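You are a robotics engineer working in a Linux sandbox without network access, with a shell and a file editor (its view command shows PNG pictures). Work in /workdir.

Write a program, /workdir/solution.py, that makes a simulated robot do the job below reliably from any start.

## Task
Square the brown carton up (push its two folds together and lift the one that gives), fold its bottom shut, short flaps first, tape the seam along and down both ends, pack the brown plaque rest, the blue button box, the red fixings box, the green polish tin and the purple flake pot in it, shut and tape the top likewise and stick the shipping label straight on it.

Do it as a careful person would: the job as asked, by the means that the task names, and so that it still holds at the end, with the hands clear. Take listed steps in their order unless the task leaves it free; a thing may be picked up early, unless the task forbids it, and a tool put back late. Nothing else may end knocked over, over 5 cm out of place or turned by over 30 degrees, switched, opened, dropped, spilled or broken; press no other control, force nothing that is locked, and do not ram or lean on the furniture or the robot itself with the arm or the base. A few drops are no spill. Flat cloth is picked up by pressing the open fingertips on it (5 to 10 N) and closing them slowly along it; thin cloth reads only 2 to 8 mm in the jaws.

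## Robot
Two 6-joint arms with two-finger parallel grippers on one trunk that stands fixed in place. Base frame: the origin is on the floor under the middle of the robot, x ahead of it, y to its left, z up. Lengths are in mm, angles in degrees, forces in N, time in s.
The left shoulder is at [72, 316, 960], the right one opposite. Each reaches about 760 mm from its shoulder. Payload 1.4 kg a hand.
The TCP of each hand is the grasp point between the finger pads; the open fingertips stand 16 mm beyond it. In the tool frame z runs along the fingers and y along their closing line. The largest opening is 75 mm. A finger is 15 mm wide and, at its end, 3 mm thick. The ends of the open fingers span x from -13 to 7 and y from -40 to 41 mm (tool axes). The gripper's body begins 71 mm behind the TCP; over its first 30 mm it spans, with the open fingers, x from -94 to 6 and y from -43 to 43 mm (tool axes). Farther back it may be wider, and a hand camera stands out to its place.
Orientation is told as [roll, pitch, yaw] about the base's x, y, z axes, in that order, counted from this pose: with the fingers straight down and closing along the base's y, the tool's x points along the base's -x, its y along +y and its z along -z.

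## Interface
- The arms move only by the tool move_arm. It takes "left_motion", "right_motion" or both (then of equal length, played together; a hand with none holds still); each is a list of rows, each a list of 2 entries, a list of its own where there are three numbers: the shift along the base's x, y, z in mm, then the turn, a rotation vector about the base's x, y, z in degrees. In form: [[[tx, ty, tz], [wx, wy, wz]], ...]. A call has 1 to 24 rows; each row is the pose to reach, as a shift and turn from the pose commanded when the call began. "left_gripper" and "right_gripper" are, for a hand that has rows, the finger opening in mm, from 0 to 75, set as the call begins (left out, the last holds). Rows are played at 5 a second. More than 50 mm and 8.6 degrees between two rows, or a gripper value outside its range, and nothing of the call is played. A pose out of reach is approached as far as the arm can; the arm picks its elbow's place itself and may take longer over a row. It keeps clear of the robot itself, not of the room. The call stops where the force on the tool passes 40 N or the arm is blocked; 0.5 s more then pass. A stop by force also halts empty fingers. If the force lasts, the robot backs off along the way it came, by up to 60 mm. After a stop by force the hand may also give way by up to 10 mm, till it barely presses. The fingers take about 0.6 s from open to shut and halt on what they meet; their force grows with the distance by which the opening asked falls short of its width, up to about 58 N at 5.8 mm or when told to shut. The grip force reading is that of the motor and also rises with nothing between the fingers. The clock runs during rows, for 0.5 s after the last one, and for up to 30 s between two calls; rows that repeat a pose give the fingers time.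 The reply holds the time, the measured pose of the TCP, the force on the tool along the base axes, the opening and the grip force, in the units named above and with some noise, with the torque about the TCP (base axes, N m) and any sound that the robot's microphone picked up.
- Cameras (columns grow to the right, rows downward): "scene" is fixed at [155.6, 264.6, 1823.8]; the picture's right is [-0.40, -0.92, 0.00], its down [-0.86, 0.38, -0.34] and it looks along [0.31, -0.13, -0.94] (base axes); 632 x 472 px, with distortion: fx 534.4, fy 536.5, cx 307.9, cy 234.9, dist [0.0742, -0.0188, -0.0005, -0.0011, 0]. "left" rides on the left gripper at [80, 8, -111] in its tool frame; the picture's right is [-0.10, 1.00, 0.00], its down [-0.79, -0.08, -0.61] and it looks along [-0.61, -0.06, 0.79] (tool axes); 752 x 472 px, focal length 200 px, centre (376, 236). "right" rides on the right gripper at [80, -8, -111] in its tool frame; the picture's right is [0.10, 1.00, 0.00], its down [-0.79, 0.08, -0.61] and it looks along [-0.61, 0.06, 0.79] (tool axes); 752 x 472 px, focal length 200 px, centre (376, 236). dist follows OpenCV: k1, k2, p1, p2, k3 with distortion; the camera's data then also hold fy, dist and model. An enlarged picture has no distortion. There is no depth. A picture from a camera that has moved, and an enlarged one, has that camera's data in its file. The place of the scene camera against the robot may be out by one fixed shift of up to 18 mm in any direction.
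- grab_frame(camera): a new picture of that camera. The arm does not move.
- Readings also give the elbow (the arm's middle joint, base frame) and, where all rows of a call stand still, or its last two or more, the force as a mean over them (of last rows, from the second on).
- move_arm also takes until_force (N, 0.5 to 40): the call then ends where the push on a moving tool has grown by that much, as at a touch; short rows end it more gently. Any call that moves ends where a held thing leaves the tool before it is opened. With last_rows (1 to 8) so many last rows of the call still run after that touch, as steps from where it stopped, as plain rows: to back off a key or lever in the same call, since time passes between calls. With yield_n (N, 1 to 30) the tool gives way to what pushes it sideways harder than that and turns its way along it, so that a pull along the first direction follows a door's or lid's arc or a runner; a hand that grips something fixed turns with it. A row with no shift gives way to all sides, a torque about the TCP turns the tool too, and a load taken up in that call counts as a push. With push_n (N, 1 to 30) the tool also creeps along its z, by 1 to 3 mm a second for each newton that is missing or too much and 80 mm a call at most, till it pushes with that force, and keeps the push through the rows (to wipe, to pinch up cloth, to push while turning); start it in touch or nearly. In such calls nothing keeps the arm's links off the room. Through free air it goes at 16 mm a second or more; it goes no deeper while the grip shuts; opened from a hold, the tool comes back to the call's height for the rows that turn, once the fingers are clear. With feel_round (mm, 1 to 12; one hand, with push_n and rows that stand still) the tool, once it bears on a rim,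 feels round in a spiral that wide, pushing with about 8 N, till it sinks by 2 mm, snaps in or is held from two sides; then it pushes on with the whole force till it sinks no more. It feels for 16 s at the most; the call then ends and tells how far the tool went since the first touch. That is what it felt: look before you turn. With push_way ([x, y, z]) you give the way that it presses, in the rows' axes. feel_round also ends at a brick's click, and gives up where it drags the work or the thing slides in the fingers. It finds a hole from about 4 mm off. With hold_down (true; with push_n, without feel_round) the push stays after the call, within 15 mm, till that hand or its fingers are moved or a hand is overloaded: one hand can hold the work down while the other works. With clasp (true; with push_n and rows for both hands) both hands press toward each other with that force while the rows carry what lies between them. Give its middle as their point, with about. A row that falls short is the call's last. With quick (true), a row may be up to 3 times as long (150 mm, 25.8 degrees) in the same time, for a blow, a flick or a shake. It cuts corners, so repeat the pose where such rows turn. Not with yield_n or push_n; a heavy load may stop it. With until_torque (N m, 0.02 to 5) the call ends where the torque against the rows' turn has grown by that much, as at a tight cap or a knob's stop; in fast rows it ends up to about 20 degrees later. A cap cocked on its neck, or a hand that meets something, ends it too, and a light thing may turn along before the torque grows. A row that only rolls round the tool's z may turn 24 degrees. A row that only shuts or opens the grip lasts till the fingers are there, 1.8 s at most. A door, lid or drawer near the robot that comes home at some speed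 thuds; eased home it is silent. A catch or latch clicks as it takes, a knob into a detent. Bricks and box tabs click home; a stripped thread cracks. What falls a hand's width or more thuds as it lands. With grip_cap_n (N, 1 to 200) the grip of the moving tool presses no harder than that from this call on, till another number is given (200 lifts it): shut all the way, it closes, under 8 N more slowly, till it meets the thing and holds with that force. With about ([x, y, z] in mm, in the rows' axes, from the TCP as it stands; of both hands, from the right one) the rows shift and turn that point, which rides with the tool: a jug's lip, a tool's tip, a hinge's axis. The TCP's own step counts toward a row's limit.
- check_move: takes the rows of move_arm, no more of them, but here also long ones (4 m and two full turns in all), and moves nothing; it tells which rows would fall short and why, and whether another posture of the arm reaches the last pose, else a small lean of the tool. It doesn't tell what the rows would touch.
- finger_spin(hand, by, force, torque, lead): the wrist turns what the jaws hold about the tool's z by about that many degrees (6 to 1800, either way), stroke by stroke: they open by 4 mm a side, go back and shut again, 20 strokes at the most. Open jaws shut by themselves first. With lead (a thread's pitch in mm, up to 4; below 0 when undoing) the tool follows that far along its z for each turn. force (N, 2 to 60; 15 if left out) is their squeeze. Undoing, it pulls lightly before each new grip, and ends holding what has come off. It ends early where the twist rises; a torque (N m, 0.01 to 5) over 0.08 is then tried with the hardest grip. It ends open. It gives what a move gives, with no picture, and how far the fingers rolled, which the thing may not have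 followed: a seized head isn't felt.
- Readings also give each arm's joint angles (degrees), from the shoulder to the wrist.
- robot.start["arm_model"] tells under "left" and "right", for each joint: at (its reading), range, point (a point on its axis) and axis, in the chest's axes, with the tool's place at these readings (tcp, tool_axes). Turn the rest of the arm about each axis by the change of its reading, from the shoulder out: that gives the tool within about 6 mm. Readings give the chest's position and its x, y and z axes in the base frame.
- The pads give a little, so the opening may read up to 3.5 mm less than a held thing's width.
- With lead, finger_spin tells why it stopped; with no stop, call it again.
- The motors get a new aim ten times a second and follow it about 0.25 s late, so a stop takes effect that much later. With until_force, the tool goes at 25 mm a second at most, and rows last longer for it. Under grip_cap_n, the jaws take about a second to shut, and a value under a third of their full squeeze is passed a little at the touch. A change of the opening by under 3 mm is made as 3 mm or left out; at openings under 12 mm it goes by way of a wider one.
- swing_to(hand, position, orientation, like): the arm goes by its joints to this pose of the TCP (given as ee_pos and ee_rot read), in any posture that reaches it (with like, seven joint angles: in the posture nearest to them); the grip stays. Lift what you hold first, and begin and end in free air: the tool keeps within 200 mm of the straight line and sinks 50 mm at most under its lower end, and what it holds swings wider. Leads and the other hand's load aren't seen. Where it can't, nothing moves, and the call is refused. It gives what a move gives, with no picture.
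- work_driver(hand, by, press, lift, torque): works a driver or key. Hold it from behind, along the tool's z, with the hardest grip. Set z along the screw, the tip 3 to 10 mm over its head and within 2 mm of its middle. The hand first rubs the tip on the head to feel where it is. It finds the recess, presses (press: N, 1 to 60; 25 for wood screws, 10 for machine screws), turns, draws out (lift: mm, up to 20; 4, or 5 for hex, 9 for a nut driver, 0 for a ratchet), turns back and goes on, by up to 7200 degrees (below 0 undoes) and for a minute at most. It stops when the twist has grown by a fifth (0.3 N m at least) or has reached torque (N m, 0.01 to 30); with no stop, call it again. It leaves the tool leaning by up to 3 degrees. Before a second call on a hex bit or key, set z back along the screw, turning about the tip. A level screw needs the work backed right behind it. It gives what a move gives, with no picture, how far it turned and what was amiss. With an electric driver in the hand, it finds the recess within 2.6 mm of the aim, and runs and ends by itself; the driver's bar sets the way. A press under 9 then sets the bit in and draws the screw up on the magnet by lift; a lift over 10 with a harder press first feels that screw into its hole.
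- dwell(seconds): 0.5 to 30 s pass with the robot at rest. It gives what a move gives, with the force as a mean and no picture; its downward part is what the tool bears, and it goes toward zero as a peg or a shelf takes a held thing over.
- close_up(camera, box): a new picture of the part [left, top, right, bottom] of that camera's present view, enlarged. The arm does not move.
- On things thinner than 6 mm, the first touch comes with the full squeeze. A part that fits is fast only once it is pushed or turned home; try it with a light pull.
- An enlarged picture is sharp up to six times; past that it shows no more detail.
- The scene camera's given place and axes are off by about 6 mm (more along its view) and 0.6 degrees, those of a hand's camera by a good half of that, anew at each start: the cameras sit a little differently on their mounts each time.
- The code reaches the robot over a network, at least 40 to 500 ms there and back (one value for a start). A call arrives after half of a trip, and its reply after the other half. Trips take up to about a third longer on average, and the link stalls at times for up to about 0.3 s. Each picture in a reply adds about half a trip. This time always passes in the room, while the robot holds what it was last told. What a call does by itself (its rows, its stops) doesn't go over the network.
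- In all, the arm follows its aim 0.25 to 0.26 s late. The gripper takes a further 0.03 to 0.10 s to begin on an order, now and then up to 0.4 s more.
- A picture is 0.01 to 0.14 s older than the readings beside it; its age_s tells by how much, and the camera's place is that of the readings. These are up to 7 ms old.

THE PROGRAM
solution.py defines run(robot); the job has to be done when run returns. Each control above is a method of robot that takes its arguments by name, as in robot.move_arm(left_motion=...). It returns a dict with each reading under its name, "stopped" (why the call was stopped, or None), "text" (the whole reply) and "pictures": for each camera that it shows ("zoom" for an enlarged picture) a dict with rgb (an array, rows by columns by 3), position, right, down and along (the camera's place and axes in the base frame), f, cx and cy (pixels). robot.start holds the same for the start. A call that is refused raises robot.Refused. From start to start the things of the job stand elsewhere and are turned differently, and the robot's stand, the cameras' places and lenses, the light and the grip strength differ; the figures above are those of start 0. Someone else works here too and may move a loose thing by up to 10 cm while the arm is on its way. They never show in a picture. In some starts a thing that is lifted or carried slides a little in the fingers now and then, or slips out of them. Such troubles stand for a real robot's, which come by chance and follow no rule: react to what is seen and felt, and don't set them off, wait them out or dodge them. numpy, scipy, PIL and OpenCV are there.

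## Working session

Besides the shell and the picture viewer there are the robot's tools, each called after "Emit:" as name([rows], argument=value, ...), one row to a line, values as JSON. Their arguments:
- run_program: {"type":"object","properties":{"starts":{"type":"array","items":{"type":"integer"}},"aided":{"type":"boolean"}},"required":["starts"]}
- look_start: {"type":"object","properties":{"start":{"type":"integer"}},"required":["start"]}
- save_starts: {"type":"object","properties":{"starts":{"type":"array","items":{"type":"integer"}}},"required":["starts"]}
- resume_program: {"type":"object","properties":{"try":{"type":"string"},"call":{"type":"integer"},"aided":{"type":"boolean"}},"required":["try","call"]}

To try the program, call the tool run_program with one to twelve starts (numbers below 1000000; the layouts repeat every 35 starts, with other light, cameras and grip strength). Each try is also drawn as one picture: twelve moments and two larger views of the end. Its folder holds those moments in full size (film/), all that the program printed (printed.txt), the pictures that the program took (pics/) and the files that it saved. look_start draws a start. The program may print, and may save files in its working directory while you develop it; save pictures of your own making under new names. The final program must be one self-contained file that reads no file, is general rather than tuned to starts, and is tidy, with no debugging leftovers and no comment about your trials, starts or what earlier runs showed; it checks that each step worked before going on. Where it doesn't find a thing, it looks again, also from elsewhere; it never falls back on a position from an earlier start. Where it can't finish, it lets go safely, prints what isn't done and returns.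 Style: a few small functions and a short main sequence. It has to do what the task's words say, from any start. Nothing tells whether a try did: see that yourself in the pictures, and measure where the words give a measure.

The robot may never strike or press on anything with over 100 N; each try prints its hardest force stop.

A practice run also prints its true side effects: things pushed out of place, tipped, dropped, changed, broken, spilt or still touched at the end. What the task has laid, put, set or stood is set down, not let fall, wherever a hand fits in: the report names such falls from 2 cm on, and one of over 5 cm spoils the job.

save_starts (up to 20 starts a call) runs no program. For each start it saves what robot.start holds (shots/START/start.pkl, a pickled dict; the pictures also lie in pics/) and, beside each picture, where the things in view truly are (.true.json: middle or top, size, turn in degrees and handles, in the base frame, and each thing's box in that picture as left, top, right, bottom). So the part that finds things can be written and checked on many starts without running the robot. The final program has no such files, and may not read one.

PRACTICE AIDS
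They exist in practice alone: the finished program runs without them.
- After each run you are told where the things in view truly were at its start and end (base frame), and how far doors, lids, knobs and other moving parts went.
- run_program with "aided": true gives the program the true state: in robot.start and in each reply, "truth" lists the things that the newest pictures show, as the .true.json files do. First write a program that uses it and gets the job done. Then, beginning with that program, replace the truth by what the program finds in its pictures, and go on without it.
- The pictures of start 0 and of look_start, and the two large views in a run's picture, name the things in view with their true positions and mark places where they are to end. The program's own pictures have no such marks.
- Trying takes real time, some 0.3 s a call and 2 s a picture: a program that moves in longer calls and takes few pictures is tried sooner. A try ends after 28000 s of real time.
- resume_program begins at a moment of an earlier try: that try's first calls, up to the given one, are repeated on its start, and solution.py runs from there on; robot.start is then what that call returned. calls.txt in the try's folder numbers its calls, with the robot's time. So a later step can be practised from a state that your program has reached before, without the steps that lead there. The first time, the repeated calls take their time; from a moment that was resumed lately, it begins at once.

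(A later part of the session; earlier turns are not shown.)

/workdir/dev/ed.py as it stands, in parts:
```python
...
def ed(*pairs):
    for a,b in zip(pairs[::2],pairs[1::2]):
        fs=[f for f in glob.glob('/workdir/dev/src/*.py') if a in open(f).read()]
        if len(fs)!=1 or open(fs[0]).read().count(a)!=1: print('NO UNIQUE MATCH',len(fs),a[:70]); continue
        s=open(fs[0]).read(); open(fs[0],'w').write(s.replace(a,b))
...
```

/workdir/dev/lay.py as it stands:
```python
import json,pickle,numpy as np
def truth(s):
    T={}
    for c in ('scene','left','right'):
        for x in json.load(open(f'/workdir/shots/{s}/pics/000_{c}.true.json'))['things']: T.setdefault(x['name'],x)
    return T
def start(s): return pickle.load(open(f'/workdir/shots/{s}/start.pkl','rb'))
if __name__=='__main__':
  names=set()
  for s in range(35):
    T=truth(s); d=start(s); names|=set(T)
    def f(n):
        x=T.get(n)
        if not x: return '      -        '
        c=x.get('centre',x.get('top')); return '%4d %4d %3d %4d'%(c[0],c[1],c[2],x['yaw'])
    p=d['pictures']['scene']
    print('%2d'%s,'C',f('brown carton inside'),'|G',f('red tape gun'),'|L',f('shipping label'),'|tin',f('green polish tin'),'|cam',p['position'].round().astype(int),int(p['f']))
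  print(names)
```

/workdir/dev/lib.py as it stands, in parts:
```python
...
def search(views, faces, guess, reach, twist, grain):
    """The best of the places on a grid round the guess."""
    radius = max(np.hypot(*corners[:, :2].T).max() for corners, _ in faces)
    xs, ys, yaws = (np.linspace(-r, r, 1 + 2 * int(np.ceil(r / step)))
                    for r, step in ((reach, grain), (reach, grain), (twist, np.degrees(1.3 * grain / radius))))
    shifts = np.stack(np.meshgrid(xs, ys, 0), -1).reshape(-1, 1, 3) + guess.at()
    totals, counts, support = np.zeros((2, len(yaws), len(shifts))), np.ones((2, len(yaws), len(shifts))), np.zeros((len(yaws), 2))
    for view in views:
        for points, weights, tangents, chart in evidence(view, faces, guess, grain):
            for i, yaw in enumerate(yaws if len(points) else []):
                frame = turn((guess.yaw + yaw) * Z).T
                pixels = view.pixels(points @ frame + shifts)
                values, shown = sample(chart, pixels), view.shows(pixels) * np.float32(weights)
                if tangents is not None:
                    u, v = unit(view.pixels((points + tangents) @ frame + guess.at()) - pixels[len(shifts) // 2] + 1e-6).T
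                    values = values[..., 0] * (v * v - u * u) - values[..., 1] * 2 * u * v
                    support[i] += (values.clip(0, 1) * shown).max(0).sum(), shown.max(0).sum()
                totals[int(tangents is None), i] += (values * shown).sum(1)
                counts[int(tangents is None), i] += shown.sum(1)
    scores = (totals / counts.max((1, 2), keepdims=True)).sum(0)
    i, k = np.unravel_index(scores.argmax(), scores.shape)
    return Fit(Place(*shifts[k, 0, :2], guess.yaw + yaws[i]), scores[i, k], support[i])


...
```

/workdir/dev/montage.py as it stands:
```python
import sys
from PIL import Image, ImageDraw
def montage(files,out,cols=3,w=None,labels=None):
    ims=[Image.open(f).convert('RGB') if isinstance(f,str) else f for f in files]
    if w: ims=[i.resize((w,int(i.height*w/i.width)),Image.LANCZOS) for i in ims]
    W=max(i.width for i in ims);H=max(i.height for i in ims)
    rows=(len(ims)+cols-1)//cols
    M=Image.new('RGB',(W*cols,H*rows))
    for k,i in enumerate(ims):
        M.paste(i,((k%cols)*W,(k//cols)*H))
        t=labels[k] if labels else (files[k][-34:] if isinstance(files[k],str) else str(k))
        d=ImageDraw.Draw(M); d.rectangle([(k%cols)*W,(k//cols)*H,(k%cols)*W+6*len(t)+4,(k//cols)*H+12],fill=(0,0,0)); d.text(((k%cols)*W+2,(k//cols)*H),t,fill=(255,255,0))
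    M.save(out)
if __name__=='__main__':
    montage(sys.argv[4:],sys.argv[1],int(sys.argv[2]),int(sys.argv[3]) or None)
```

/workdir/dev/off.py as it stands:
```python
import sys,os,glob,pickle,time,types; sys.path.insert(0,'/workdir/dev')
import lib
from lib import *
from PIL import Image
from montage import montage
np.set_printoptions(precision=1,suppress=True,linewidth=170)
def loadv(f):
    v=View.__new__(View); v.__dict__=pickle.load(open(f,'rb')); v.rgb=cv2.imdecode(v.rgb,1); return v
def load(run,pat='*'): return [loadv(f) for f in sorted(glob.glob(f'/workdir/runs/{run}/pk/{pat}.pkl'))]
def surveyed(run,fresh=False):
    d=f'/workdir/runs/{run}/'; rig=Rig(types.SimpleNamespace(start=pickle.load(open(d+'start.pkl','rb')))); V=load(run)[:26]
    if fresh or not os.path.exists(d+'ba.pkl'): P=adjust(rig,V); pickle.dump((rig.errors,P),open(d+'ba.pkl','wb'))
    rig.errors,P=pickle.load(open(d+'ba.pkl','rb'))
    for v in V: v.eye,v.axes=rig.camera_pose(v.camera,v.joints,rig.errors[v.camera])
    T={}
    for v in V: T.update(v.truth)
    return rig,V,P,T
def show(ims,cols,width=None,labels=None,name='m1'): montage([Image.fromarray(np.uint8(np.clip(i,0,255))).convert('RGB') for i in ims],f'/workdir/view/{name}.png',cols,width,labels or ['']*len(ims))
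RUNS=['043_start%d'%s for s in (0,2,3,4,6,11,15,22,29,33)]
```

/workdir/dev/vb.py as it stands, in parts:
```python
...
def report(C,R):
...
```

```bash
cd /workdir/dev; cat mk.py; cat harness.py 2>/dev/null || ls; cat fitshow.py ed.py; cat ../S ../L
```

```text
"""mk.py [harness file]: build solution.py (plus dev/lib.py for offline use)"""
import glob,sys
src=''.join(open(f).read() for f in sorted(glob.glob('/workdir/dev/src/*.py'))).rstrip()+'\n'
open('/workdir/dev/lib.py','w').write(src)
if len(sys.argv)>1: src+='\n\n'+open('/workdir/dev/harness.py').read()+'\n'+(sys.stdin.read() if sys.argv[1]=='-' else '')
open('/workdir/solution.py','w').write(src)
import sys,os,pickle,time,traceback,copy
np.set_printoptions(precision=1,suppress=True,linewidth=170)
sys.stdout=open('log.txt','w',buffering=1)
H=dict(n=0,truth={},fresh={},t0=time.time(),seen={})
_call=Rig.call; _look=Rig.look; _best=best_fit; _glimpse=glimpse
def call(s,c,**k):
    H['n']+=1; r=_call(s,c,**k); H['t']=s.reply.get('time',0)
    notes=[l[:170] for l in r.get('text','').split('\n') if not l.startswith(('left_','right_','time','chest')) and 'joints allow' not in l and 'stops so far' not in l] if c not in('grab_frame','close_up') else []
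    if notes: print('  NOTE',H['n'],notes)
    if c in('move_arm','dwell'): print('    .',H['n'],'t%.0f'%H['t'],[f.name+':%d'%f.lineno for f in traceback.extract_stack() if f.name not in('call','play','move','both','swing','grip','wait','roll','take')][-1],*['%s %s e%s F%s w%.0f'%(h[0],s.where(h,s.aim[h].at).round().astype(int),(s.where(h,s.aim[h].at)-s.aim[h].point).round().astype(int),np.round(s.reply[h+'_wrist_force']).astype(int),s.width(h)) for h in SIDE if h+'_motion' in k])
    if r.get('truth') and c in('grab_frame','close_up'): H['fresh']={x['name'].replace('brown carton ','').replace('brown carton','carton'):x for x in r['truth']}; H['truth'].update(H['fresh']); H['seen'].update(H['fresh'])
    if c=='move_arm' and H.get('film'): snap(s)
    return r
def cart(T):
    out=''
    for a,b in (('left wall','right wall'),('carton','back wall')):
        if a in T and b in T: out=' true %s'%((vec(*T[a]['centre'])+T[b]['centre'])/2).astype(int)
    if 'carton' in T: out+=' yaw %d tilt %d'%(T['carton']['yaw'],T['carton']['tilt'])
    return out+' '+' '.join('%s%d'%(''.join(w[0] for w in n.split()[:2]),x['now']) for n,x in sorted(T.items()) if 'now' in x and n not in('left wall','back wall') and (abs(x['now'])>=1 or 'wall' in n))
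def snap(rig,cam=None,at=None,r=None):
    f=H.get('film') or (0,(430,0,80),260,'scene',()); c=vec(*(at if at is not None else f[1])); r=r or f[2]
    v=rig.look(cam or f[3],c+r*vec(X,-X,Y,-Y)*(.75,1,0)); T=v.truth
    print('   snap',v.n,cart(T),*['| %s %s y%d t%d'%(n[:10],vec(*x['centre']).astype(int),x.get('yaw',0),x.get('tilt',0)) for n,x in T.items() if any(w in n for w in f[4]) and 'centre' in x]); return v
def film(n,at=(430,0,80),r=260,cam='scene',names=()):
    global MOST_ROWS
    MOST_ROWS=n or 24; H['film']=n and (n,at,r,cam,names)
def look(s,cam,points=None):
    v=_look(s,cam,points); v.n=H['n']; v.truth=H['fresh']; os.makedirs('pk',exist_ok=True)
    d=dict(v.__dict__); d['rgb']=cv2.imencode('.png',d['rgb'])[1]; pickle.dump(d,open('pk/%03d_%s.pkl'%(H['n'],cam),'wb')); return v
def glimpse(rig,*a,**k):
    L=sys._getframe(1).f_locals; H['name']=L['name'] if 'name' in L else L['item'].name; H['seen']={}; return _glimpse(rig,*a,**k)
def best_fit(views,shapes,guess,reach,twist):
    t=time.process_time(); R=_best(views,shapes,guess,reach,twist); r=(R[0],*R[1]); T=H['seen']; out=''
    pickle.dump(([v.n for v in views],shapes,tuple(guess),reach,twist,r[0],tuple(r[1]),r[2],H['name']),open('pk/%03d.fit'%H['n'],'wb'))
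    if H['name']=='carton' and T: out=cart(T)
    else: out=''.join(' true %s yaw %s tilt %s'%(x.get('centre'),x.get('yaw'),x.get('tilt')) for n,x in T.items() if H['name'] in n and 'feeder' not in n)
    print('SEE',H['n'],'t%.0f'%H['t'],H['name'],r[0],vec(*r[1]),'off',vec(*r[1])-guess,'s%.2f cpu%.0f'%(r[2],time.process_time()-t)+out); return R
Rig.call=call; Rig.look=look
def keep(rig,bench,label):
    H['rb']=rig,bench
    d={k:v for k,v in rig.__dict__.items() if k not in('robot','reply','wide')}; d['aim']={h:tuple(a) for h,a in rig.aim.items()}; d['wide']={c:v.__dict__ for c,v in rig.wide.items()}
    d['load']={h:(tuple(l[0]),)+tuple(l[1:]) for h,l in rig.load.items()}; d['obstacles']=getattr(bench,'obstacles',None); b={k:tuple(v) for k,v in bench.__dict__.items() if isinstance(v,Place)}
    pickle.dump((d,b,[tuple(p) for p in bench.items.values()],{k:v for k,v in rig.reply.items() if k!='pictures'}),open('state_%d.pkl'%H['n'],'wb')); print('==',H['n'],'t%.0f'%H['t'],'real %.0f'%(time.time()-H['t0']),label)
def resumed(robot,run,n):
    d,b,items,reply=pickle.load(open(f'/workdir/runs/{run}/state_{n}.pkl','rb')); rig=Rig.__new__(Rig); rig.__dict__=d; rig.robot=robot; rig.reply=reply; H['n']=n; H['t']=reply['time']
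    rig.aim={h:Aim(*a) for h,a in d['aim'].items()}; rig.load={h:Load(Aim(*l[0]),*l[1:]) for h,l in d['load'].items() if len(l)==4}
    for c,x in list(d['wide'].items()): rig.wide[c]=View.__new__(View); rig.wide[c].__dict__=x
    bench=Bench.__new__(Bench); bench.__dict__={k:Place(*v) for k,v in b.items()}; bench.items={i:Place(*p) for i,p in zip(ITEMS,items)}; bench.obstacles=d.pop('obstacles',None); bench.__dict__.setdefault('packing',bench.spot); H['rb']=rig,bench; return rig,bench
def kept(f):
    def g(rig,bench,*a,**k): keep(rig,bench,f.__name__); return f(rig,bench,*a,**k)
    return g
for _n in 'turn_over bring fold_short_flaps fold_long_flaps take_gun take_item'.split(): globals()[_n]=kept(globals()[_n])
STEPS=[(a,kept(f)) for a,f in STEPS]
def rest_of(rig,bench,first,last=99):
    for _,f in STEPS[first:last]: f(rig,bench)
_let_go=let_go
def let_go(rig):
    print('EXC failed',['%s:%d'%(f.name,f.lineno) for f in traceback.extract_tb(sys.exc_info()[2])][-7:])
    if 'rb' in H: keep(*H['rb'],'failed')
    _let_go(rig)
main=run
def run(robot):
    try: main(robot)
    except BaseException as e: print('EXC',repr(e)[:300],['%s:%d'%(f.name,f.lineno) for f in traceback.extract_tb(e.__traceback__)][-7:])
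    if 'rb' in H: keep(*H['rb'],'end')

def inspect(rig,bench,floor):
    seam=bench.carton.moved(yaw=90); top=floor+105
    def box(x): return vec(*[seam.at(x,y,z) for y in(-95,95) for z in(top-110,top+10)])
    print('  TABS near',rig.look('left',box(-123)).n,end=' ')
    rig.swing(left=Aim(seam.at(150,110,top+60),pointing(-110,10,20)),rest=2); print('far',rig.look('left',box(123)).n)
    rig.swing(left=Aim(seam.at(-130,90,top+60),pointing(-40,20)),rest=2); print('  TABS near',rig.look('left',box(-123)).n); stand_back(rig,bench.spot.y)
_sat=shut_and_tape
def shut_and_tape(rig,bench,floor): _sat(rig,bench,floor); inspect(rig,bench,floor)
def midway(robot,run,state,n):
    rig,bench=resumed(robot,run,state); rig.reply=robot.start; H['n']=n; rig.take_over(SIDE); return rig,bench
"""fitshow.py RUN N [N...]: views of a fit with the winning shape drawn; prints all states' scores"""
from off import *
def loadfit(run,n):
    ns,shapes,guess,reach,twist,st,pl,sc,name=pickle.load(open(f'/workdir/runs/{run}/pk/{n:03d}.fit','rb'))
    return [load(run,'%03d_*'%k)[0] for k in ns],shapes,Place(*guess),reach,twist,st,Place(*pl),sc,name
def draw(v,faces,pl,col=(0,255,0),im=None):
    im=v.rgb.copy() if im is None else im; pts=next(evidence(v,faces,pl,1))[0]
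    for p in v.pixels(pts@pl.axes.T+pl.at()): cv2.circle(im,(int(round(p[0])),int(round(p[1]))),1,col,-1)
    return im
if __name__=='__main__':
    ims=[]
    for a in sys.argv[1:]:
        if not a.isdigit(): run=a; continue
        V,shapes,guess,reach,twist,st,pl,sc,name=loadfit(run,int(a))
        print(run,a,name,[(s,vec(*p).round().tolist(),round(float(k),2),int(u)) for s,f in shapes.items() for p,k,u in [fit(V,f,guess,reach,twist)]])
        ims+=[draw(v,shapes[st],pl) for v in V]
    show(ims,len(V),500)
import glob,sys
def ed(*pairs):
    for a,b in zip(pairs[::2],pairs[1::2]):
        fs=[f for f in glob.glob('/workdir/dev/src/*.py') if a in open(f).read()]
        if len(fs)!=1 or open(fs[0]).read().count(a)!=1: print('NO UNIQUE MATCH',len(fs),a[:70]); continue
        s=open(fs[0]).read(); open(fs[0],'w').write(s.replace(a,b))
def cut(f,a,b,new):
    f=glob.glob('/workdir/dev/src/'+f+'*')[0]; s=open(f).read(); i=s.index(a); j=s.index(b,i) if b else len(s); open(f,'w').write(s[:i]+new+s[j:])
#!/bin/bash
# summary of last batch
cd /workdir; ./L 'EXC|stopped in|reach|thud|== .*end' | grep -v '^Backing' | sed 's/ (the readings are from after the stop)//; s/; the commanded pose is now the measured one//g; s/the force on the tool passed its limit at//g; s/'"'"'g:[0-9]*'"'"', //g' | cut -c1-230
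#!/bin/bash
# ./L [grep pattern]: logs of the last run
n=$(ls /workdir/runs | tail -1 | cut -c1-3)
for d in $(ls -dv /workdir/runs/${n}_*); do echo "## $(basename $d)"; grep -E "${1:-.}" $d/log.txt; done; date +%T
```

```bash
cd /workdir/dev; python mk.py; cat > t.py <<'E'
import vb,pickle,numpy as np
C,R=pickle.load(open('/tmp/vb_w.pkl','rb'))
print('score'); vb.report(C,[{k:(p,s) for k,(p,s,u) in r.items()} for r in R])
for c in (.3,.4,.5,.6):
    print('c',c); vb.report(C,[{k:(p,(u[0]-c*u[1])/1000) for k,(p,s,u) in r.items()} for r in R])
E
OMP_NUM_THREADS=1 python t.py
```

```text
score
shear106  n 51 score min 0.63 med 0.82 | margin med 0.32 worst: 0.14(66_14:91 90<2) 0.14(66_33:94 10<18)
turn1     n 26 score min 0.56 med 0.83 | margin med 0.34 worst: 0.13(57_11:80 True<False) 0.23(66_14:103 True<False)
short     n 18 score min 0.56 med 0.74 | margin med 0.07 worst: -0.02(66_2:148 85<0) 0.01(66_11:118 85<0)
held      n 14 score min 0.71 med 0.88 | margin med 0.19 worst: 0.14(59_9:111 90<50) 0.15(66_11:134 90<50)
taped     n 13 score min 0.82 med 1.05 | margin med 0.32 worst: 0.23(59_15:165 taped<50) 0.24(59_9:158 taped<50)
turn2     n 25 score min 0.57 med 0.71 | margin med 0.18 worst: -0.01(57_15:193 up<bu) 0.03(66_3:186 up<bu)
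open      n  4 score min 0.48 med 0.75 | margin med 0.09 worst: 0.06(66_11:96 0<85) 0.07(66_13:110 0<50)
spread    n 13 score min 0.57 med 0.71 | margin med 0.08 worst: 0.03(59_9:185 -40<0) 0.05(59_15:240 -40<0)
shear2    n 10 score min 0.75 med 0.95 | margin med 0.95 worst: 0.75(59_14:86 2<None) 0.80(59_15:51 2<None)
shear42   n 25 score min 0.25 med 0.73 | margin med 0.33 worst: -0.15(66_10:116 2<42) 0.05(66_10:108 2<26)
c 0.3
shear106  n 51 score min 1.22 med 1.76 | margin med 0.79 worst: 0.49(66_3:70 90<82) 0.50(66_10:70 90<106)
turn1     n 26 score min 1.11 med 2.15 | margin med 1.31 worst: 0.44(57_11:80 True<False) 0.78(57_15:87 True<False)
short     n 18 score min 1.19 med 1.94 | margin med 0.13 worst: -0.05(66_11:118 85<0) -0.04(66_2:148 85<0)
held      n 14 score min 0.87 med 1.11 | margin med 0.17 worst: 0.04(59_15:310 90<0) 0.08(59_4:324 90<0)
taped     n 13 score min 1.48 med 2.02 | margin med 0.51 worst: 0.36(59_15:165 taped<50) 0.38(59_33:146 taped<50)
turn2     n 25 score min 1.43 med 1.87 | margin med 0.76 worst: 0.21(66_2:241 side<up) 0.26(66_2:253 bu<up)
open      n  4 score min 1.39 med 1.88 | margin med 0.30 worst: 0.20(66_13:110 0<-38) 0.21(66_11:96 0<-38)
spread    n 13 score min 1.87 med 2.39 | margin med 0.39 worst: 0.26(59_9:185 -40<0) 0.32(59_9:233 -40<0)
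shear2    n 10 score min 1.24 med 1.43 | margin med 1.43 worst: 1.24(59_15:51 2<None) 1.32(59_11:51 2<None)
shear42   n 25 score min 0.51 med 1.68 | margin med 0.78 worst: -0.01(66_10:108 10<34) 0.04(66_10:116 10<42)
c 0.4
shear106  n 51 score min 0.99 med 1.44 | margin med 0.84 worst: 0.49(66_10:70 90<106) 0.50(66_3:70 90<82)
turn1     n 26 score min 0.83 med 1.74 | margin med 1.32 worst: 0.46(57_11:80 True<False) 0.80(57_15:87 True<False)
short     n 18 score min 0.88 med 1.56 | margin med 0.14 worst: -0.03(66_2:148 85<0) -0.03(66_11:118 85<0)
held      n 14 score min 0.67 med 0.88 | margin med 0.20 worst: 0.10(59_15:310 90<0) 0.14(59_4:324 90<0)
taped     n 13 score min 1.21 med 1.67 | margin med 0.51 worst: 0.36(59_15:165 taped<50) 0.37(59_33:146 taped<50)
turn2     n 25 score min 1.10 med 1.52 | margin med 0.72 worst: 0.25(66_2:241 side<up) 0.34(66_2:253 bu<up)
open      n  4 score min 0.98 med 1.50 | margin med 0.31 worst: 0.22(66_13:110 0<50) 0.24(66_11:96 0<85)
spread    n 13 score min 1.48 med 1.92 | margin med 0.35 worst: 0.24(59_9:185 -40<0) 0.29(59_9:233 -40<0)
shear2    n 10 score min 0.99 med 1.18 | margin med 1.18 worst: 0.99(59_15:51 2<None) 1.05(59_11:51 2<None)
shear42   n 25 score min 0.16 med 1.36 | margin med 0.76 worst: -0.08(66_10:108 2<34) -0.01(66_10:116 2<42)
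c 0.5
shear106  n 51 score min 0.76 med 1.15 | margin med 0.86 worst: 0.49(66_10:70 90<106) 0.51(66_3:70 90<82)
turn1     n 26 score min 0.55 med 1.32 | margin med 1.31 worst: 0.48(57_11:80 True<False) 0.83(57_15:87 True<False)
short     n 18 score min 0.57 med 1.21 | margin med 0.15 worst: -0.03(66_2:148 85<0) -0.01(66_11:118 85<0)
held      n 14 score min 0.47 med 0.66 | margin med 0.22 worst: 0.16(59_15:310 90<0) 0.17(66_11:134 90<50)
taped     n 13 score min 0.92 med 1.32 | margin med 0.51 worst: 0.35(59_33:146 taped<50) 0.35(59_15:165 taped<50)
turn2     n 25 score min 0.78 med 1.11 | margin med 0.69 worst: 0.29(66_2:241 side<up) 0.30(57_15:193 up<bu)
open      n  4 score min 0.57 med 1.13 | margin med 0.30 worst: 0.22(66_13:110 0<50) 0.23(66_11:96 0<85)
spread    n 13 score min 1.09 med 1.44 | margin med 0.31 worst: 0.21(59_9:185 -40<0) 0.27(59_9:233 -40<0)
shear2    n 10 score min 0.74 med 0.94 | margin med 0.94 worst: 0.74(59_15:51 2<None) 0.79(59_11:51 2<None)
shear42   n 25 score min -0.10 med 1.01 | margin med 0.74 worst: -0.07(66_10:108 2<34) 0.01(66_10:116 2<34)
c 0.6
shear106  n 51 score min 0.47 med 0.82 | margin med 0.91 worst: 0.48(66_10:70 90<106) 0.52(66_3:70 90<82)
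turn1     n 26 score min 0.27 med 0.93 | margin med 1.27 worst: 0.51(57_11:80 True<False) 0.85(57_15:87 True<False)
short     n 18 score min 0.26 med 0.84 | margin med 0.16 worst: -0.02(66_2:148 85<0) 0.01(66_11:118 85<0)
held      n 14 score min 0.25 med 0.43 | margin med 0.24 worst: 0.18(66_11:134 90<50) 0.21(57_0:140 90<50)
taped     n 13 score min 0.54 med 1.02 | margin med 0.51 worst: 0.34(59_33:146 taped<50) 0.35(59_15:165 taped<50)
turn2     n 25 score min 0.41 med 0.73 | margin med 0.64 worst: 0.23(57_15:193 up<bu) 0.28(66_2:229 up<bu)
open      n  4 score min 0.15 med 0.76 | margin med 0.29 worst: 0.21(66_13:110 0<50) 0.22(66_11:96 0<85)
spread    n 13 score min 0.70 med 0.96 | margin med 0.27 worst: 0.19(59_9:185 -40<0) 0.24(59_9:233 -40<0)
shear2    n 10 score min 0.49 med 0.69 | margin med 0.69 worst: 0.49(59_15:51 2<None) 0.53(59_11:51 2<None)
shear42   n 25 score min -0.37 med 0.65 | margin med 0.78 worst: -0.07(66_10:108 2<34) 0.00(66_10:116 2<34)
```

```bash
cd /workdir/dev; python - <<'E'
from ed import *
ed("np.zeros((len(yaws), 2))","np.zeros(len(yaws))",
"support[i] += (values.clip(0, 1) * shown).max(0).sum(), shown.max(0).sum()","support[i] += ((values.clip(0, 1) * shown).max(0) - shown.max(0) / 2).sum()")
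E
python mk.py; OMP_NUM_THREADS=1 python fitshow.py 066_start2 148 066_start11 118 066_start10 108; grep -E 'SEE (148) ' ../runs/066_start2/log.txt;  grep -E 'SEE (118) ' ../runs/066_start11/log.txt; grep -E 'SEE' ../runs/066_start10/log.txt
```

```text
066_start2 148 carton [(0, [436.0, -44.0, -80.0], 0.77, 672), (50, [437.0, -44.0, -80.0], 0.76, 675), (90, [437.0, -44.0, -80.0], 0.83, 780), ('taped', [437.0, -44.0, -80.0], 0.81, 795)]
066_start11 118 carton [(0, [464.0, -44.0, -76.0], 0.67, 996)]
066_start10 108 carton [(10, [449.0, 142.0, 18.0], 0.24, -257), (18, [403.0, 210.0, 3.0], 0.27, -316), (26, [410.0, 83.0, 3.0], 0.3, -250), (34, [397.0, 271.0, 3.0], 0.28, 0), (42, [397.0, 250.0, 3.0], 0.25, -33), (2, [527.0, 151.0, 2.0], 0.35, -73)]
SEE 148 t336 carton taped [436.4 -43.9 -79.9] off [-9.6 -2.3  1.6] s0.66 cpu3 true [432 -44 876] yaw -170 tilt 90 bb78 bt1 fb78 lb89 rb89 rw87
SEE 118 t264 carton 0 [464.  -44.4 -76.6] off [-2.3  0.6  4.4] s0.58 cpu1 true [462 -46 876] yaw -167 tilt 90 lb88 rb88 rw87
SEE 44 t78 carton 2 [434.8 144.5  -4.2] off [-2.9 -4.6  1.5] s0.80 cpu1 true [450  43 747] yaw -98 tilt 0 rw2
SEE 51 t91 carton 2 [417.7 179.4  -0.7] off [ 5.1 -3.9 -0.7] s0.78 cpu2 true [439  75 747] yaw -95 tilt 0 rw2
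SEE 59 t110 carton 18 [421.8 182.4  -3.6] off [ 4.1  3.  -2.9] s0.81 cpu8 true [438  81 767] yaw -96 tilt 0 
SEE 70 t145 carton 10 [413.8  13.    3.3] off [ -1.2 -60.3   3.3] s0.85 cpu16 true [438  50 828] yaw -93 tilt 0 lt1 rw90
SEE 77 t174 carton 10 [412.6 300.5   3.4] off [  0.  117.3   3.4] s0.90 cpu15 yaw -90 tilt 0 
SEE 85 t207 carton 10 [400.9 270.6   2.8] off [-11.7 -29.9  -0.6] s0.84 cpu6 true [445 199 785] yaw -91 tilt 0 
SEE 93 t230 carton 10 [403.1 190.9   3.4] off [  2.3 -79.7   0.6] s0.85 cpu7 true [427 236 753] yaw -86 tilt 0 
SEE 101 t254 carton 10 [409.9  79.2   3.6] off [   6.8 -111.8    0.1] s0.83 cpu7 yaw -86 tilt 0 
SEE 108 t273 carton 10 [406.4 163.6   3.4] off [ -6.2 -19.7   3.4] s0.63 cpu7 true [412 300 752] yaw -71 tilt 0 
SEE 116 t297 carton 34 [405.8 146.3   3.3] off [ -0.6 -17.2  -0.1] s0.55 cpu7 true [413 288 752] yaw -68 tilt 0 
```

View /workdir/view/m1.png

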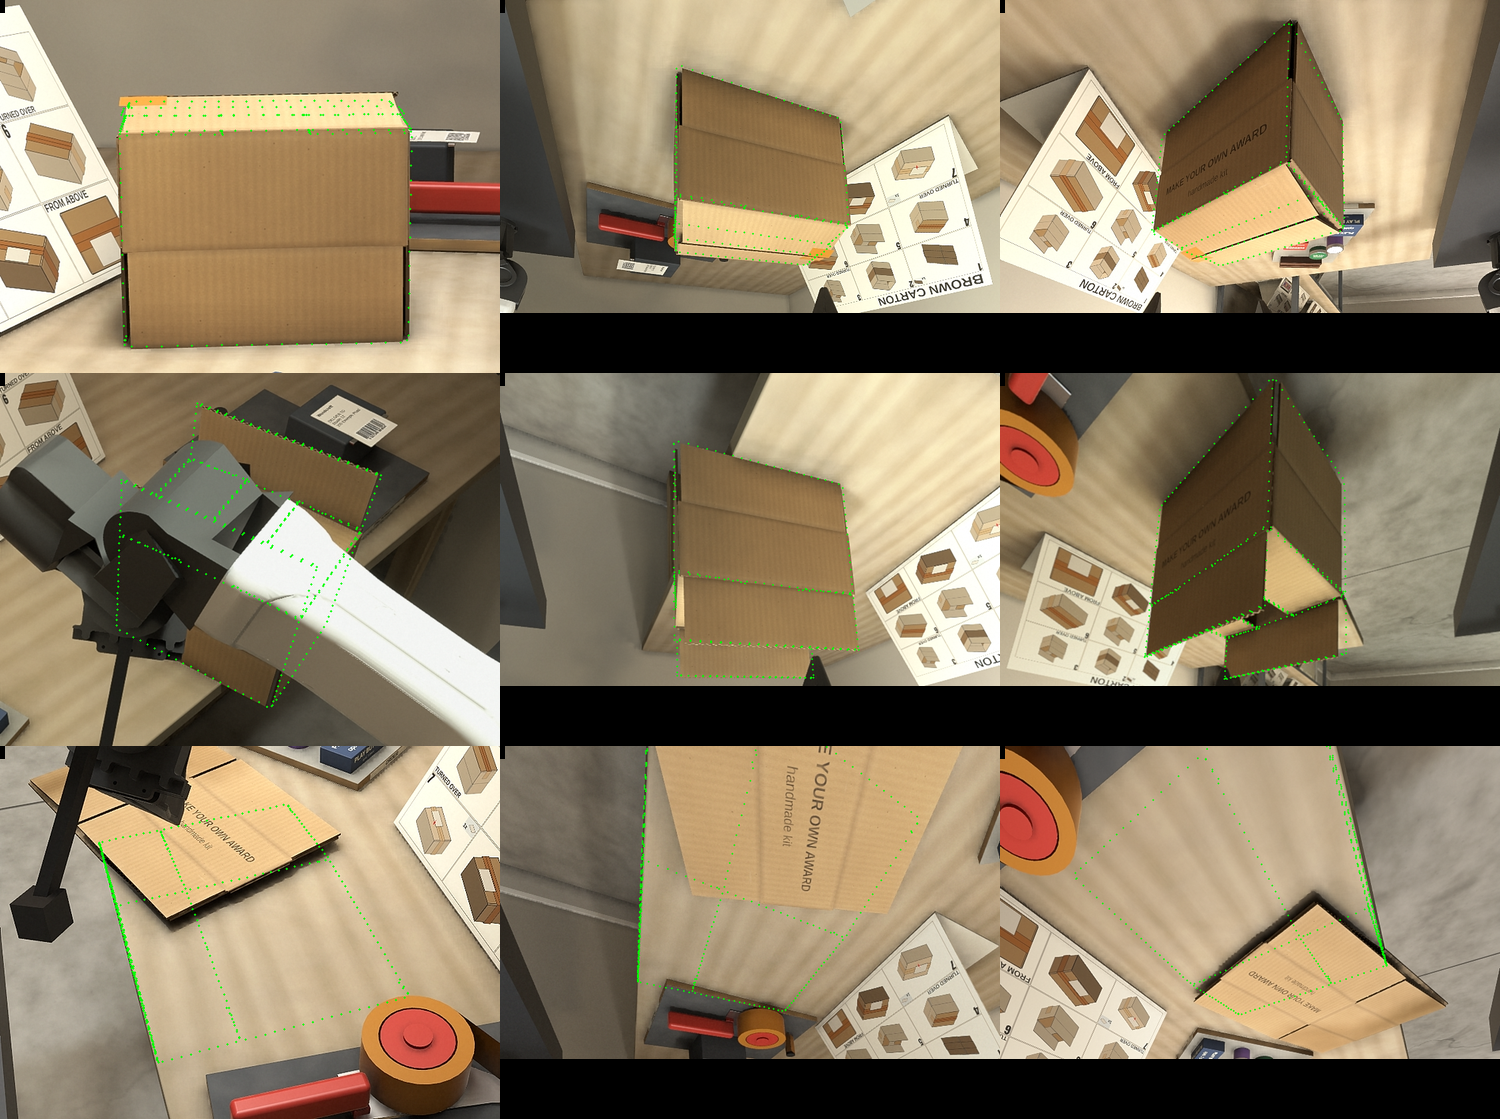

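```bash
cd /workdir; grep -l "left the\|slipped\|leaves" runs/*/log.txt | head -20; grep -h "left the\|slipped\|leaves" runs/*/log.txt | cut -c1-250 | head
```

```text
runs/057_start15/log.txt
runs/059_start33/log.txt
  NOTE 255 ['heard: thud', 'stopped in row 6 (left hand): the held thing left the tool; the commanded pose is now the measured one']
EXC Stopped('stopped in row 6 (left hand): the held thing left the tool; the commanded pose is now the measured one') ['run:1168', 'g:1219', 'pack:1121', 'put_item:1108', 'move:305', 'play:285', 'check:290']
  NOTE 239 ['stopped in row 5 (left hand): the held thing left the tool; the commanded pose is now the measured one']
Backing off: stopped in row 5 (left hand): the held thing left the tool; the commanded pose is now the measured one
  NOTE 321 ['stopped in row 6 (left hand): the held thing left the tool; the commanded pose is now the measured one']
Backing off: stopped in row 6 (left hand): the held thing left the tool; the commanded pose is now the measured one
```

```bash
cd /workdir/dev; cat off.py sh.py dry.py; ls ../runs/067_start2/pk; grep -v '^    \.' ../runs/067_start2/log.txt | cut -c1-250 | head -30
```

```text
import sys,os,glob,pickle,time,types; sys.path.insert(0,'/workdir/dev')
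import lib
from lib import *
from PIL import Image
from montage import montage
np.set_printoptions(precision=1,suppress=True,linewidth=170)
def loadv(f):
    v=View.__new__(View); v.__dict__=pickle.load(open(f,'rb')); v.rgb=cv2.imdecode(v.rgb,1); return v
def load(run,pat='*'): return [loadv(f) for f in sorted(glob.glob(f'/workdir/runs/{run}/pk/{pat}.pkl'))]
def surveyed(run,fresh=False):
    d=f'/workdir/runs/{run}/'; rig=Rig(types.SimpleNamespace(start=pickle.load(open(d+'start.pkl','rb')))); V=load(run)[:26]
    if fresh or not os.path.exists(d+'ba.pkl'): P=adjust(rig,V); pickle.dump((rig.errors,P),open(d+'ba.pkl','wb'))
    rig.errors,P=pickle.load(open(d+'ba.pkl','rb'))
    for v in V: v.eye,v.axes=rig.camera_pose(v.camera,v.joints,rig.errors[v.camera])
    T={}
    for v in V: T.update(v.truth)
    return rig,V,P,T
def show(ims,cols,width=None,labels=None,name='m1'): montage([Image.fromarray(np.uint8(np.clip(i,0,255))).convert('RGB') for i in ims],f'/workdir/view/{name}.png',cols,width,labels or ['']*len(ims))
RUNS=['043_start%d'%s for s in (0,2,3,4,6,11,15,22,29,33)]
from off import *
# usage: sh.py [run|-] cols width [first last | pattern]
run=sys.argv[1]
if run=='-': run=os.path.basename(sorted(glob.glob('/workdir/runs/*'))[-1])
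a=sys.argv[4:]
if a and a[0].isdigit(): V=[v for v in load(run,'*'+(a[2] if a[2:] else '')) if int(a[0])<=v.n<=int(a[1])]
else: V=[v for p in a or ['*'] for v in load(run,p)]
show([v.rgb for v in V],int(sys.argv[2]),int(sys.argv[3]) or None,['%d'%v.n for v in V])
"""kinematic dry run over the layouts: worst IK miss and clearance per primitive"""
from off import *
import lay,inspect,collections
def tp(T,n):
    x=T[n]; p=Place(*x['centre'][:2],x['yaw'])
    if n=='brown carton': p=p.moved(85,0,90)
    if n in('packing board','shipping label','label feeder'): p=p.moved(0,0,90)
    return p
def hand_pts(h,q,w):
    p,R,O,A=chain(h,q); s=SIDE[h]
    P=[(x,y*k,z) for k in (1,-1) for x,y,z in ((7,w/2+23,-53),(-25,w/2+7,-13),(-50,w/2+16,-35),(-95,w/2+23,-55),(-94,43,-73),(-94,43,-88),(6,43,-73),(6,43,-88))]+[(87+a,8*s+b,-124+c) for a in(-14,14) for b in(-14,14) for c in(-14,14)]
    P=np.array(P)@R.T+p; n=s*A[4]
    return np.r_[np.c_[P,np.zeros(len(P))],[[*(O[5]+n*k),29] for k in (0,65)],[[*(p+R@vec(-44,0,-115)),28]],[[*O[3],30]]]
def boxd(P,pl,sx,sy,z0,z1):
    d=(P[:,:3]-pl.at(z=(z0+z1)/2))@pl.axes; e=abs(d)-vec(sx,sy,z1-z0)/2
    return (np.linalg.norm(np.maximum(e,0),axis=1)+np.minimum(e.max(1),0)-P[:,3]).min()
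def cyld(P,c,r,z1):
    e=np.c_[np.hypot(*(P[:,:2]-c[:2]).T)-r,P[:,2]-z1]; return (np.linalg.norm(np.maximum(e,0),axis=1)+np.minimum(e.max(1),0)-P[:,3]).min()
class Dry(Rig):
    fake=0
    def call(s,c,**k): return dict(text='',stopped=None)
    def width(s,h): return s.fake
    def where(s,h,at=None): return ZERO
    def solve(s,h,aim):
        q=Rig.solve(s,h,aim); L=s.load; s.load={}; q0=Rig.solve(s,h,aim._replace(force=ZERO)) if aim.force.any() or L else q; s.load=L
        p,R=s.true_pose(h,q0); s.note('lean',-np.linalg.norm(turn_of(R@aim.axes.T))*(aim.force.any() or aim.point[2]<150),h[0]); s.note('miss',-np.linalg.norm(p+R@aim.at-aim.point),h[0]); return q0
    def note(s,k,v,what):
        o=s.res[s.stage].get(k)
        if o is None or v<o[0]: s.res[s.stage][k]=(v,what)
    def play(s,paths,grip=None,rest=0,**k):
        for h,path in paths.items():
            if grip is not None: s.w[h]=grip
            for g in path:
                for q in np.linspace(s.joints[h],g,2+int(abs(g-s.joints[h]).max()/8))[1:]:
                    P=hand_pts(h,q,s.w[h]); P[:,2]-=740
                    for n,f in s.obs.items():
                        if n not in s.skip: s.note('gap',f(P),h[0]+':'+n[:9])
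                s.joints[h]=g
def dry(n,only=None):
    T=lay.truth(n); rig=Dry(types.SimpleNamespace(start=lay.start(n))); rig.res=collections.defaultdict(dict); rig.w={'left':0,'right':0}; rig.skip=set()
    b=Bench.__new__(Bench); b.carton=tp(T,'brown carton') if 'brown carton' in T else Place(450,20,0); b.label=tp(T,'shipping label'); b.board=b.label.moved(45,72); b.gun=b.label.moved(43,157); b.items={i:tp(T,i.name) for i in ITEMS}
    ob=tp(T,'order board') if 'order board' in T else Place(*np.mean([p[:2] for p in b.items.values()],0),b.items[ITEMS[0]].yaw).moved(12,-5)
    b.order=ob; b.plan({11:395,6:359,27:355,8:345}.get(n,min(b.board.x-210,325)),700); only==['plan'] and print(n,vec(*b.flat),'%.0f'%b.ease_of_opening(b.flat),vec(*b.spot)); rig.obs={'table':lambda P:(P[:,2]-P[:,3]).min(),'oboard':lambda P:boxd(P,ob,200,320,0,15),'roll':lambda P:cyld(P,b.gun.at(39,10),55,73),'roller':lambda P:cyld(P,b.gun.at(135,-35),25,73),'handle':lambda P:boxd(P,b.gun.moved(-92,-18),121,21,0,58),
      'feeder':lambda P:boxd(P,b.label.moved(14),142,120,0,91),'plate':lambda P:boxd(P,Place(0,0,0),280,800,100,160)}
    for i,p in b.items.items(): rig.obs[i.name]=lambda P,i=i,p=p:boxd(P,p,i.length,i.width,0,15+i.height)
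    def st(name,f,*a,skip=(),back=True):
        if only and not any(o in name for o in only): return
        rig.stage=name; rig.skip=set(skip); f(rig,*a)
        if back: stand_back(rig,b.spot.y)
    rig.stage='_'; stand_back(rig,b.spot.y)
    def fake(rig,name,shapes,guess,*a,**k): return list(shapes)[-1],guess
    lib.locate=fake
    def dn(rig,item,place,_f=draw_nearer):
        new=_f(rig,item,place); rig.nd=getattr(rig,'nd',{}); rig.nd[item]=rig.nd.get(item,0)+1; rig.note('drag',-rig.nd[item],''); return new
    lib.draw_nearer=dn
    st('drag',drag_flat,b.carton,b.flat); base=b.flat.moved(0,85); st('prise',prise,base); b.carton=b.spot._replace(x=np.clip(b.spot.x,b.flat.x-40,b.flat.x+40)); st('overbend',overbend,base,18,b.carton,5)
    st('turn1',stand_bottom_up,b)
    for fl,k in ((BOTTOM_UP,'B'),(UPRIGHT,'U')):
        lib.locate=fake; b.carton=b.spot
        st('short'+k,fold_short_flaps,b,fl); st('bring'+k,bring,b,fl,OPEN,b.taping); b.carton=b.taping; st('long'+k,fold_long_flaps,b,fl,back=False); rig.fake=21
        st('gun'+k,take_gun,b,back=False); st('tape'+k,run_tape,b.carton.moved(yaw=90),fl+105,skip=('roll','roller','handle'),back=False); st('ret'+k,Rig.put_back,'right')
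        if k=='B':
            st('upright',stand_upright,b); b.carton=b.spot=b.packing; st('spread',spread_flaps,b)
            for i in sorted(ITEMS,key=lambda i:np.hypot(b.items[i].x-60,b.items[i].y-300)):
                rig.fake=i.width; del rig.obs[i.name]; rig.obs['carton']=lambda P:min(boxd(P,b.spot,177,247,0,191),boxd(P,b.spot,170,320,150,185)); lib.locate=fake
                st('take '+i.name[:4],take_item,b,i,back=False)
                for j,(x,y,sx,sy,z) in enumerate(((85,0,4,240,191),(-85,0,4,240,191),(0,120,170,4,108),(0,-120,170,4,108))): rig.obs['wall%d'%j]=lambda P,a=(b.spot.moved(x,y),sx,sy,0,z):boxd(P,*a)
                def flapd(P):
                    d=P[:,:3]-b.spot.at(); u=np.c_[abs(d[:,1])-120,d[:,2]-106]; t=np.clip(u@vec(sin(35),cos(35)),0,85); sg=np.where((u@vec(-cos(35),sin(35))<0)&(t>0)&(t<85),-1,1)
                    return (sg*np.linalg.norm(u-t[:,None]*vec(sin(35),cos(35)),axis=1)-P[:,3]+1e3*((abs(d[:,0])>90)|(u[:,0]>60))).min()
                rig.obs['flap']=flapd
                st('put '+i.name[:4],put_item,b.spot,i,30,skip=['carton'])
                for j in ['carton','flap']+['wall%d'%j for j in range(4)]: del rig.obs[j]
    st('label',label,b); del rig.res['_']
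    return dict(rig.res)
def verbose(n,only):
    mv=Rig.move; sw=Rig.swing
    def rep(s,f):
        s.res[s.stage]={}; f(); r=s.res[s.stage]
        if r['lean'][0]<-4 or r['gap'][0]<10:
            h={'l':'left','r':'right'}[r['lean' if r['lean'][0]<-4 else 'gap'][1][0]]; P=hand_pts(h,s.joints[h],s.w[h]); P[:,2]-=740; o=[f for k,f in s.obs.items() if k[:9]==r['gap'][1][2:]][0]
            print(n,s.stage,h[0],s.aim[h].point.round(),'q',s.joints[h].round(),'lean %d gap %d %s pt%d'%(r['lean'][0],*r['gap'],np.argmin([o(P[i:i+1]) for i in range(len(P))])))
    def move(s,left=(),right=(),**k):
        for i in range(max(len(left),len(right))): rep(s,lambda:mv(s,left[i:i+1],right[i:i+1],**k))
    Dry.move=move; Dry.swing=lambda s,**k:rep(s,lambda:sw(s,**k)); dry(n,only)
if sys.argv[1:] and sys.argv[1].isdigit(): verbose(int(sys.argv[1]),sys.argv[2:])
elif __name__=='__main__':
    from multiprocessing import Pool
    R=Pool(2).starmap(dry,[(n,sys.argv[1:]) for n in range(35)])
    for st in R[0]:
        out='%-10s'%st
        for k,lim in (('gap',12),('lean',-3),('miss',-2),('drag',0)):
            L=sorted((r[st][k][0],n,r[st][k][1]) for n,r in enumerate(R) if k in r[st] and r[st][k][0]<lim)
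            if L: out+=' | %s(%d): '%(k,len(L))+' '.join('%d#%d%s'%x for x in L[:4])
        print(out)
131_right.pkl
132_scene.pkl
133_left.pkl
   snap 132  true [444 -38 876] yaw -169 tilt 90 bb90 fb88 lb90 rb90 rw88
== 133 t300 real 254 end
```

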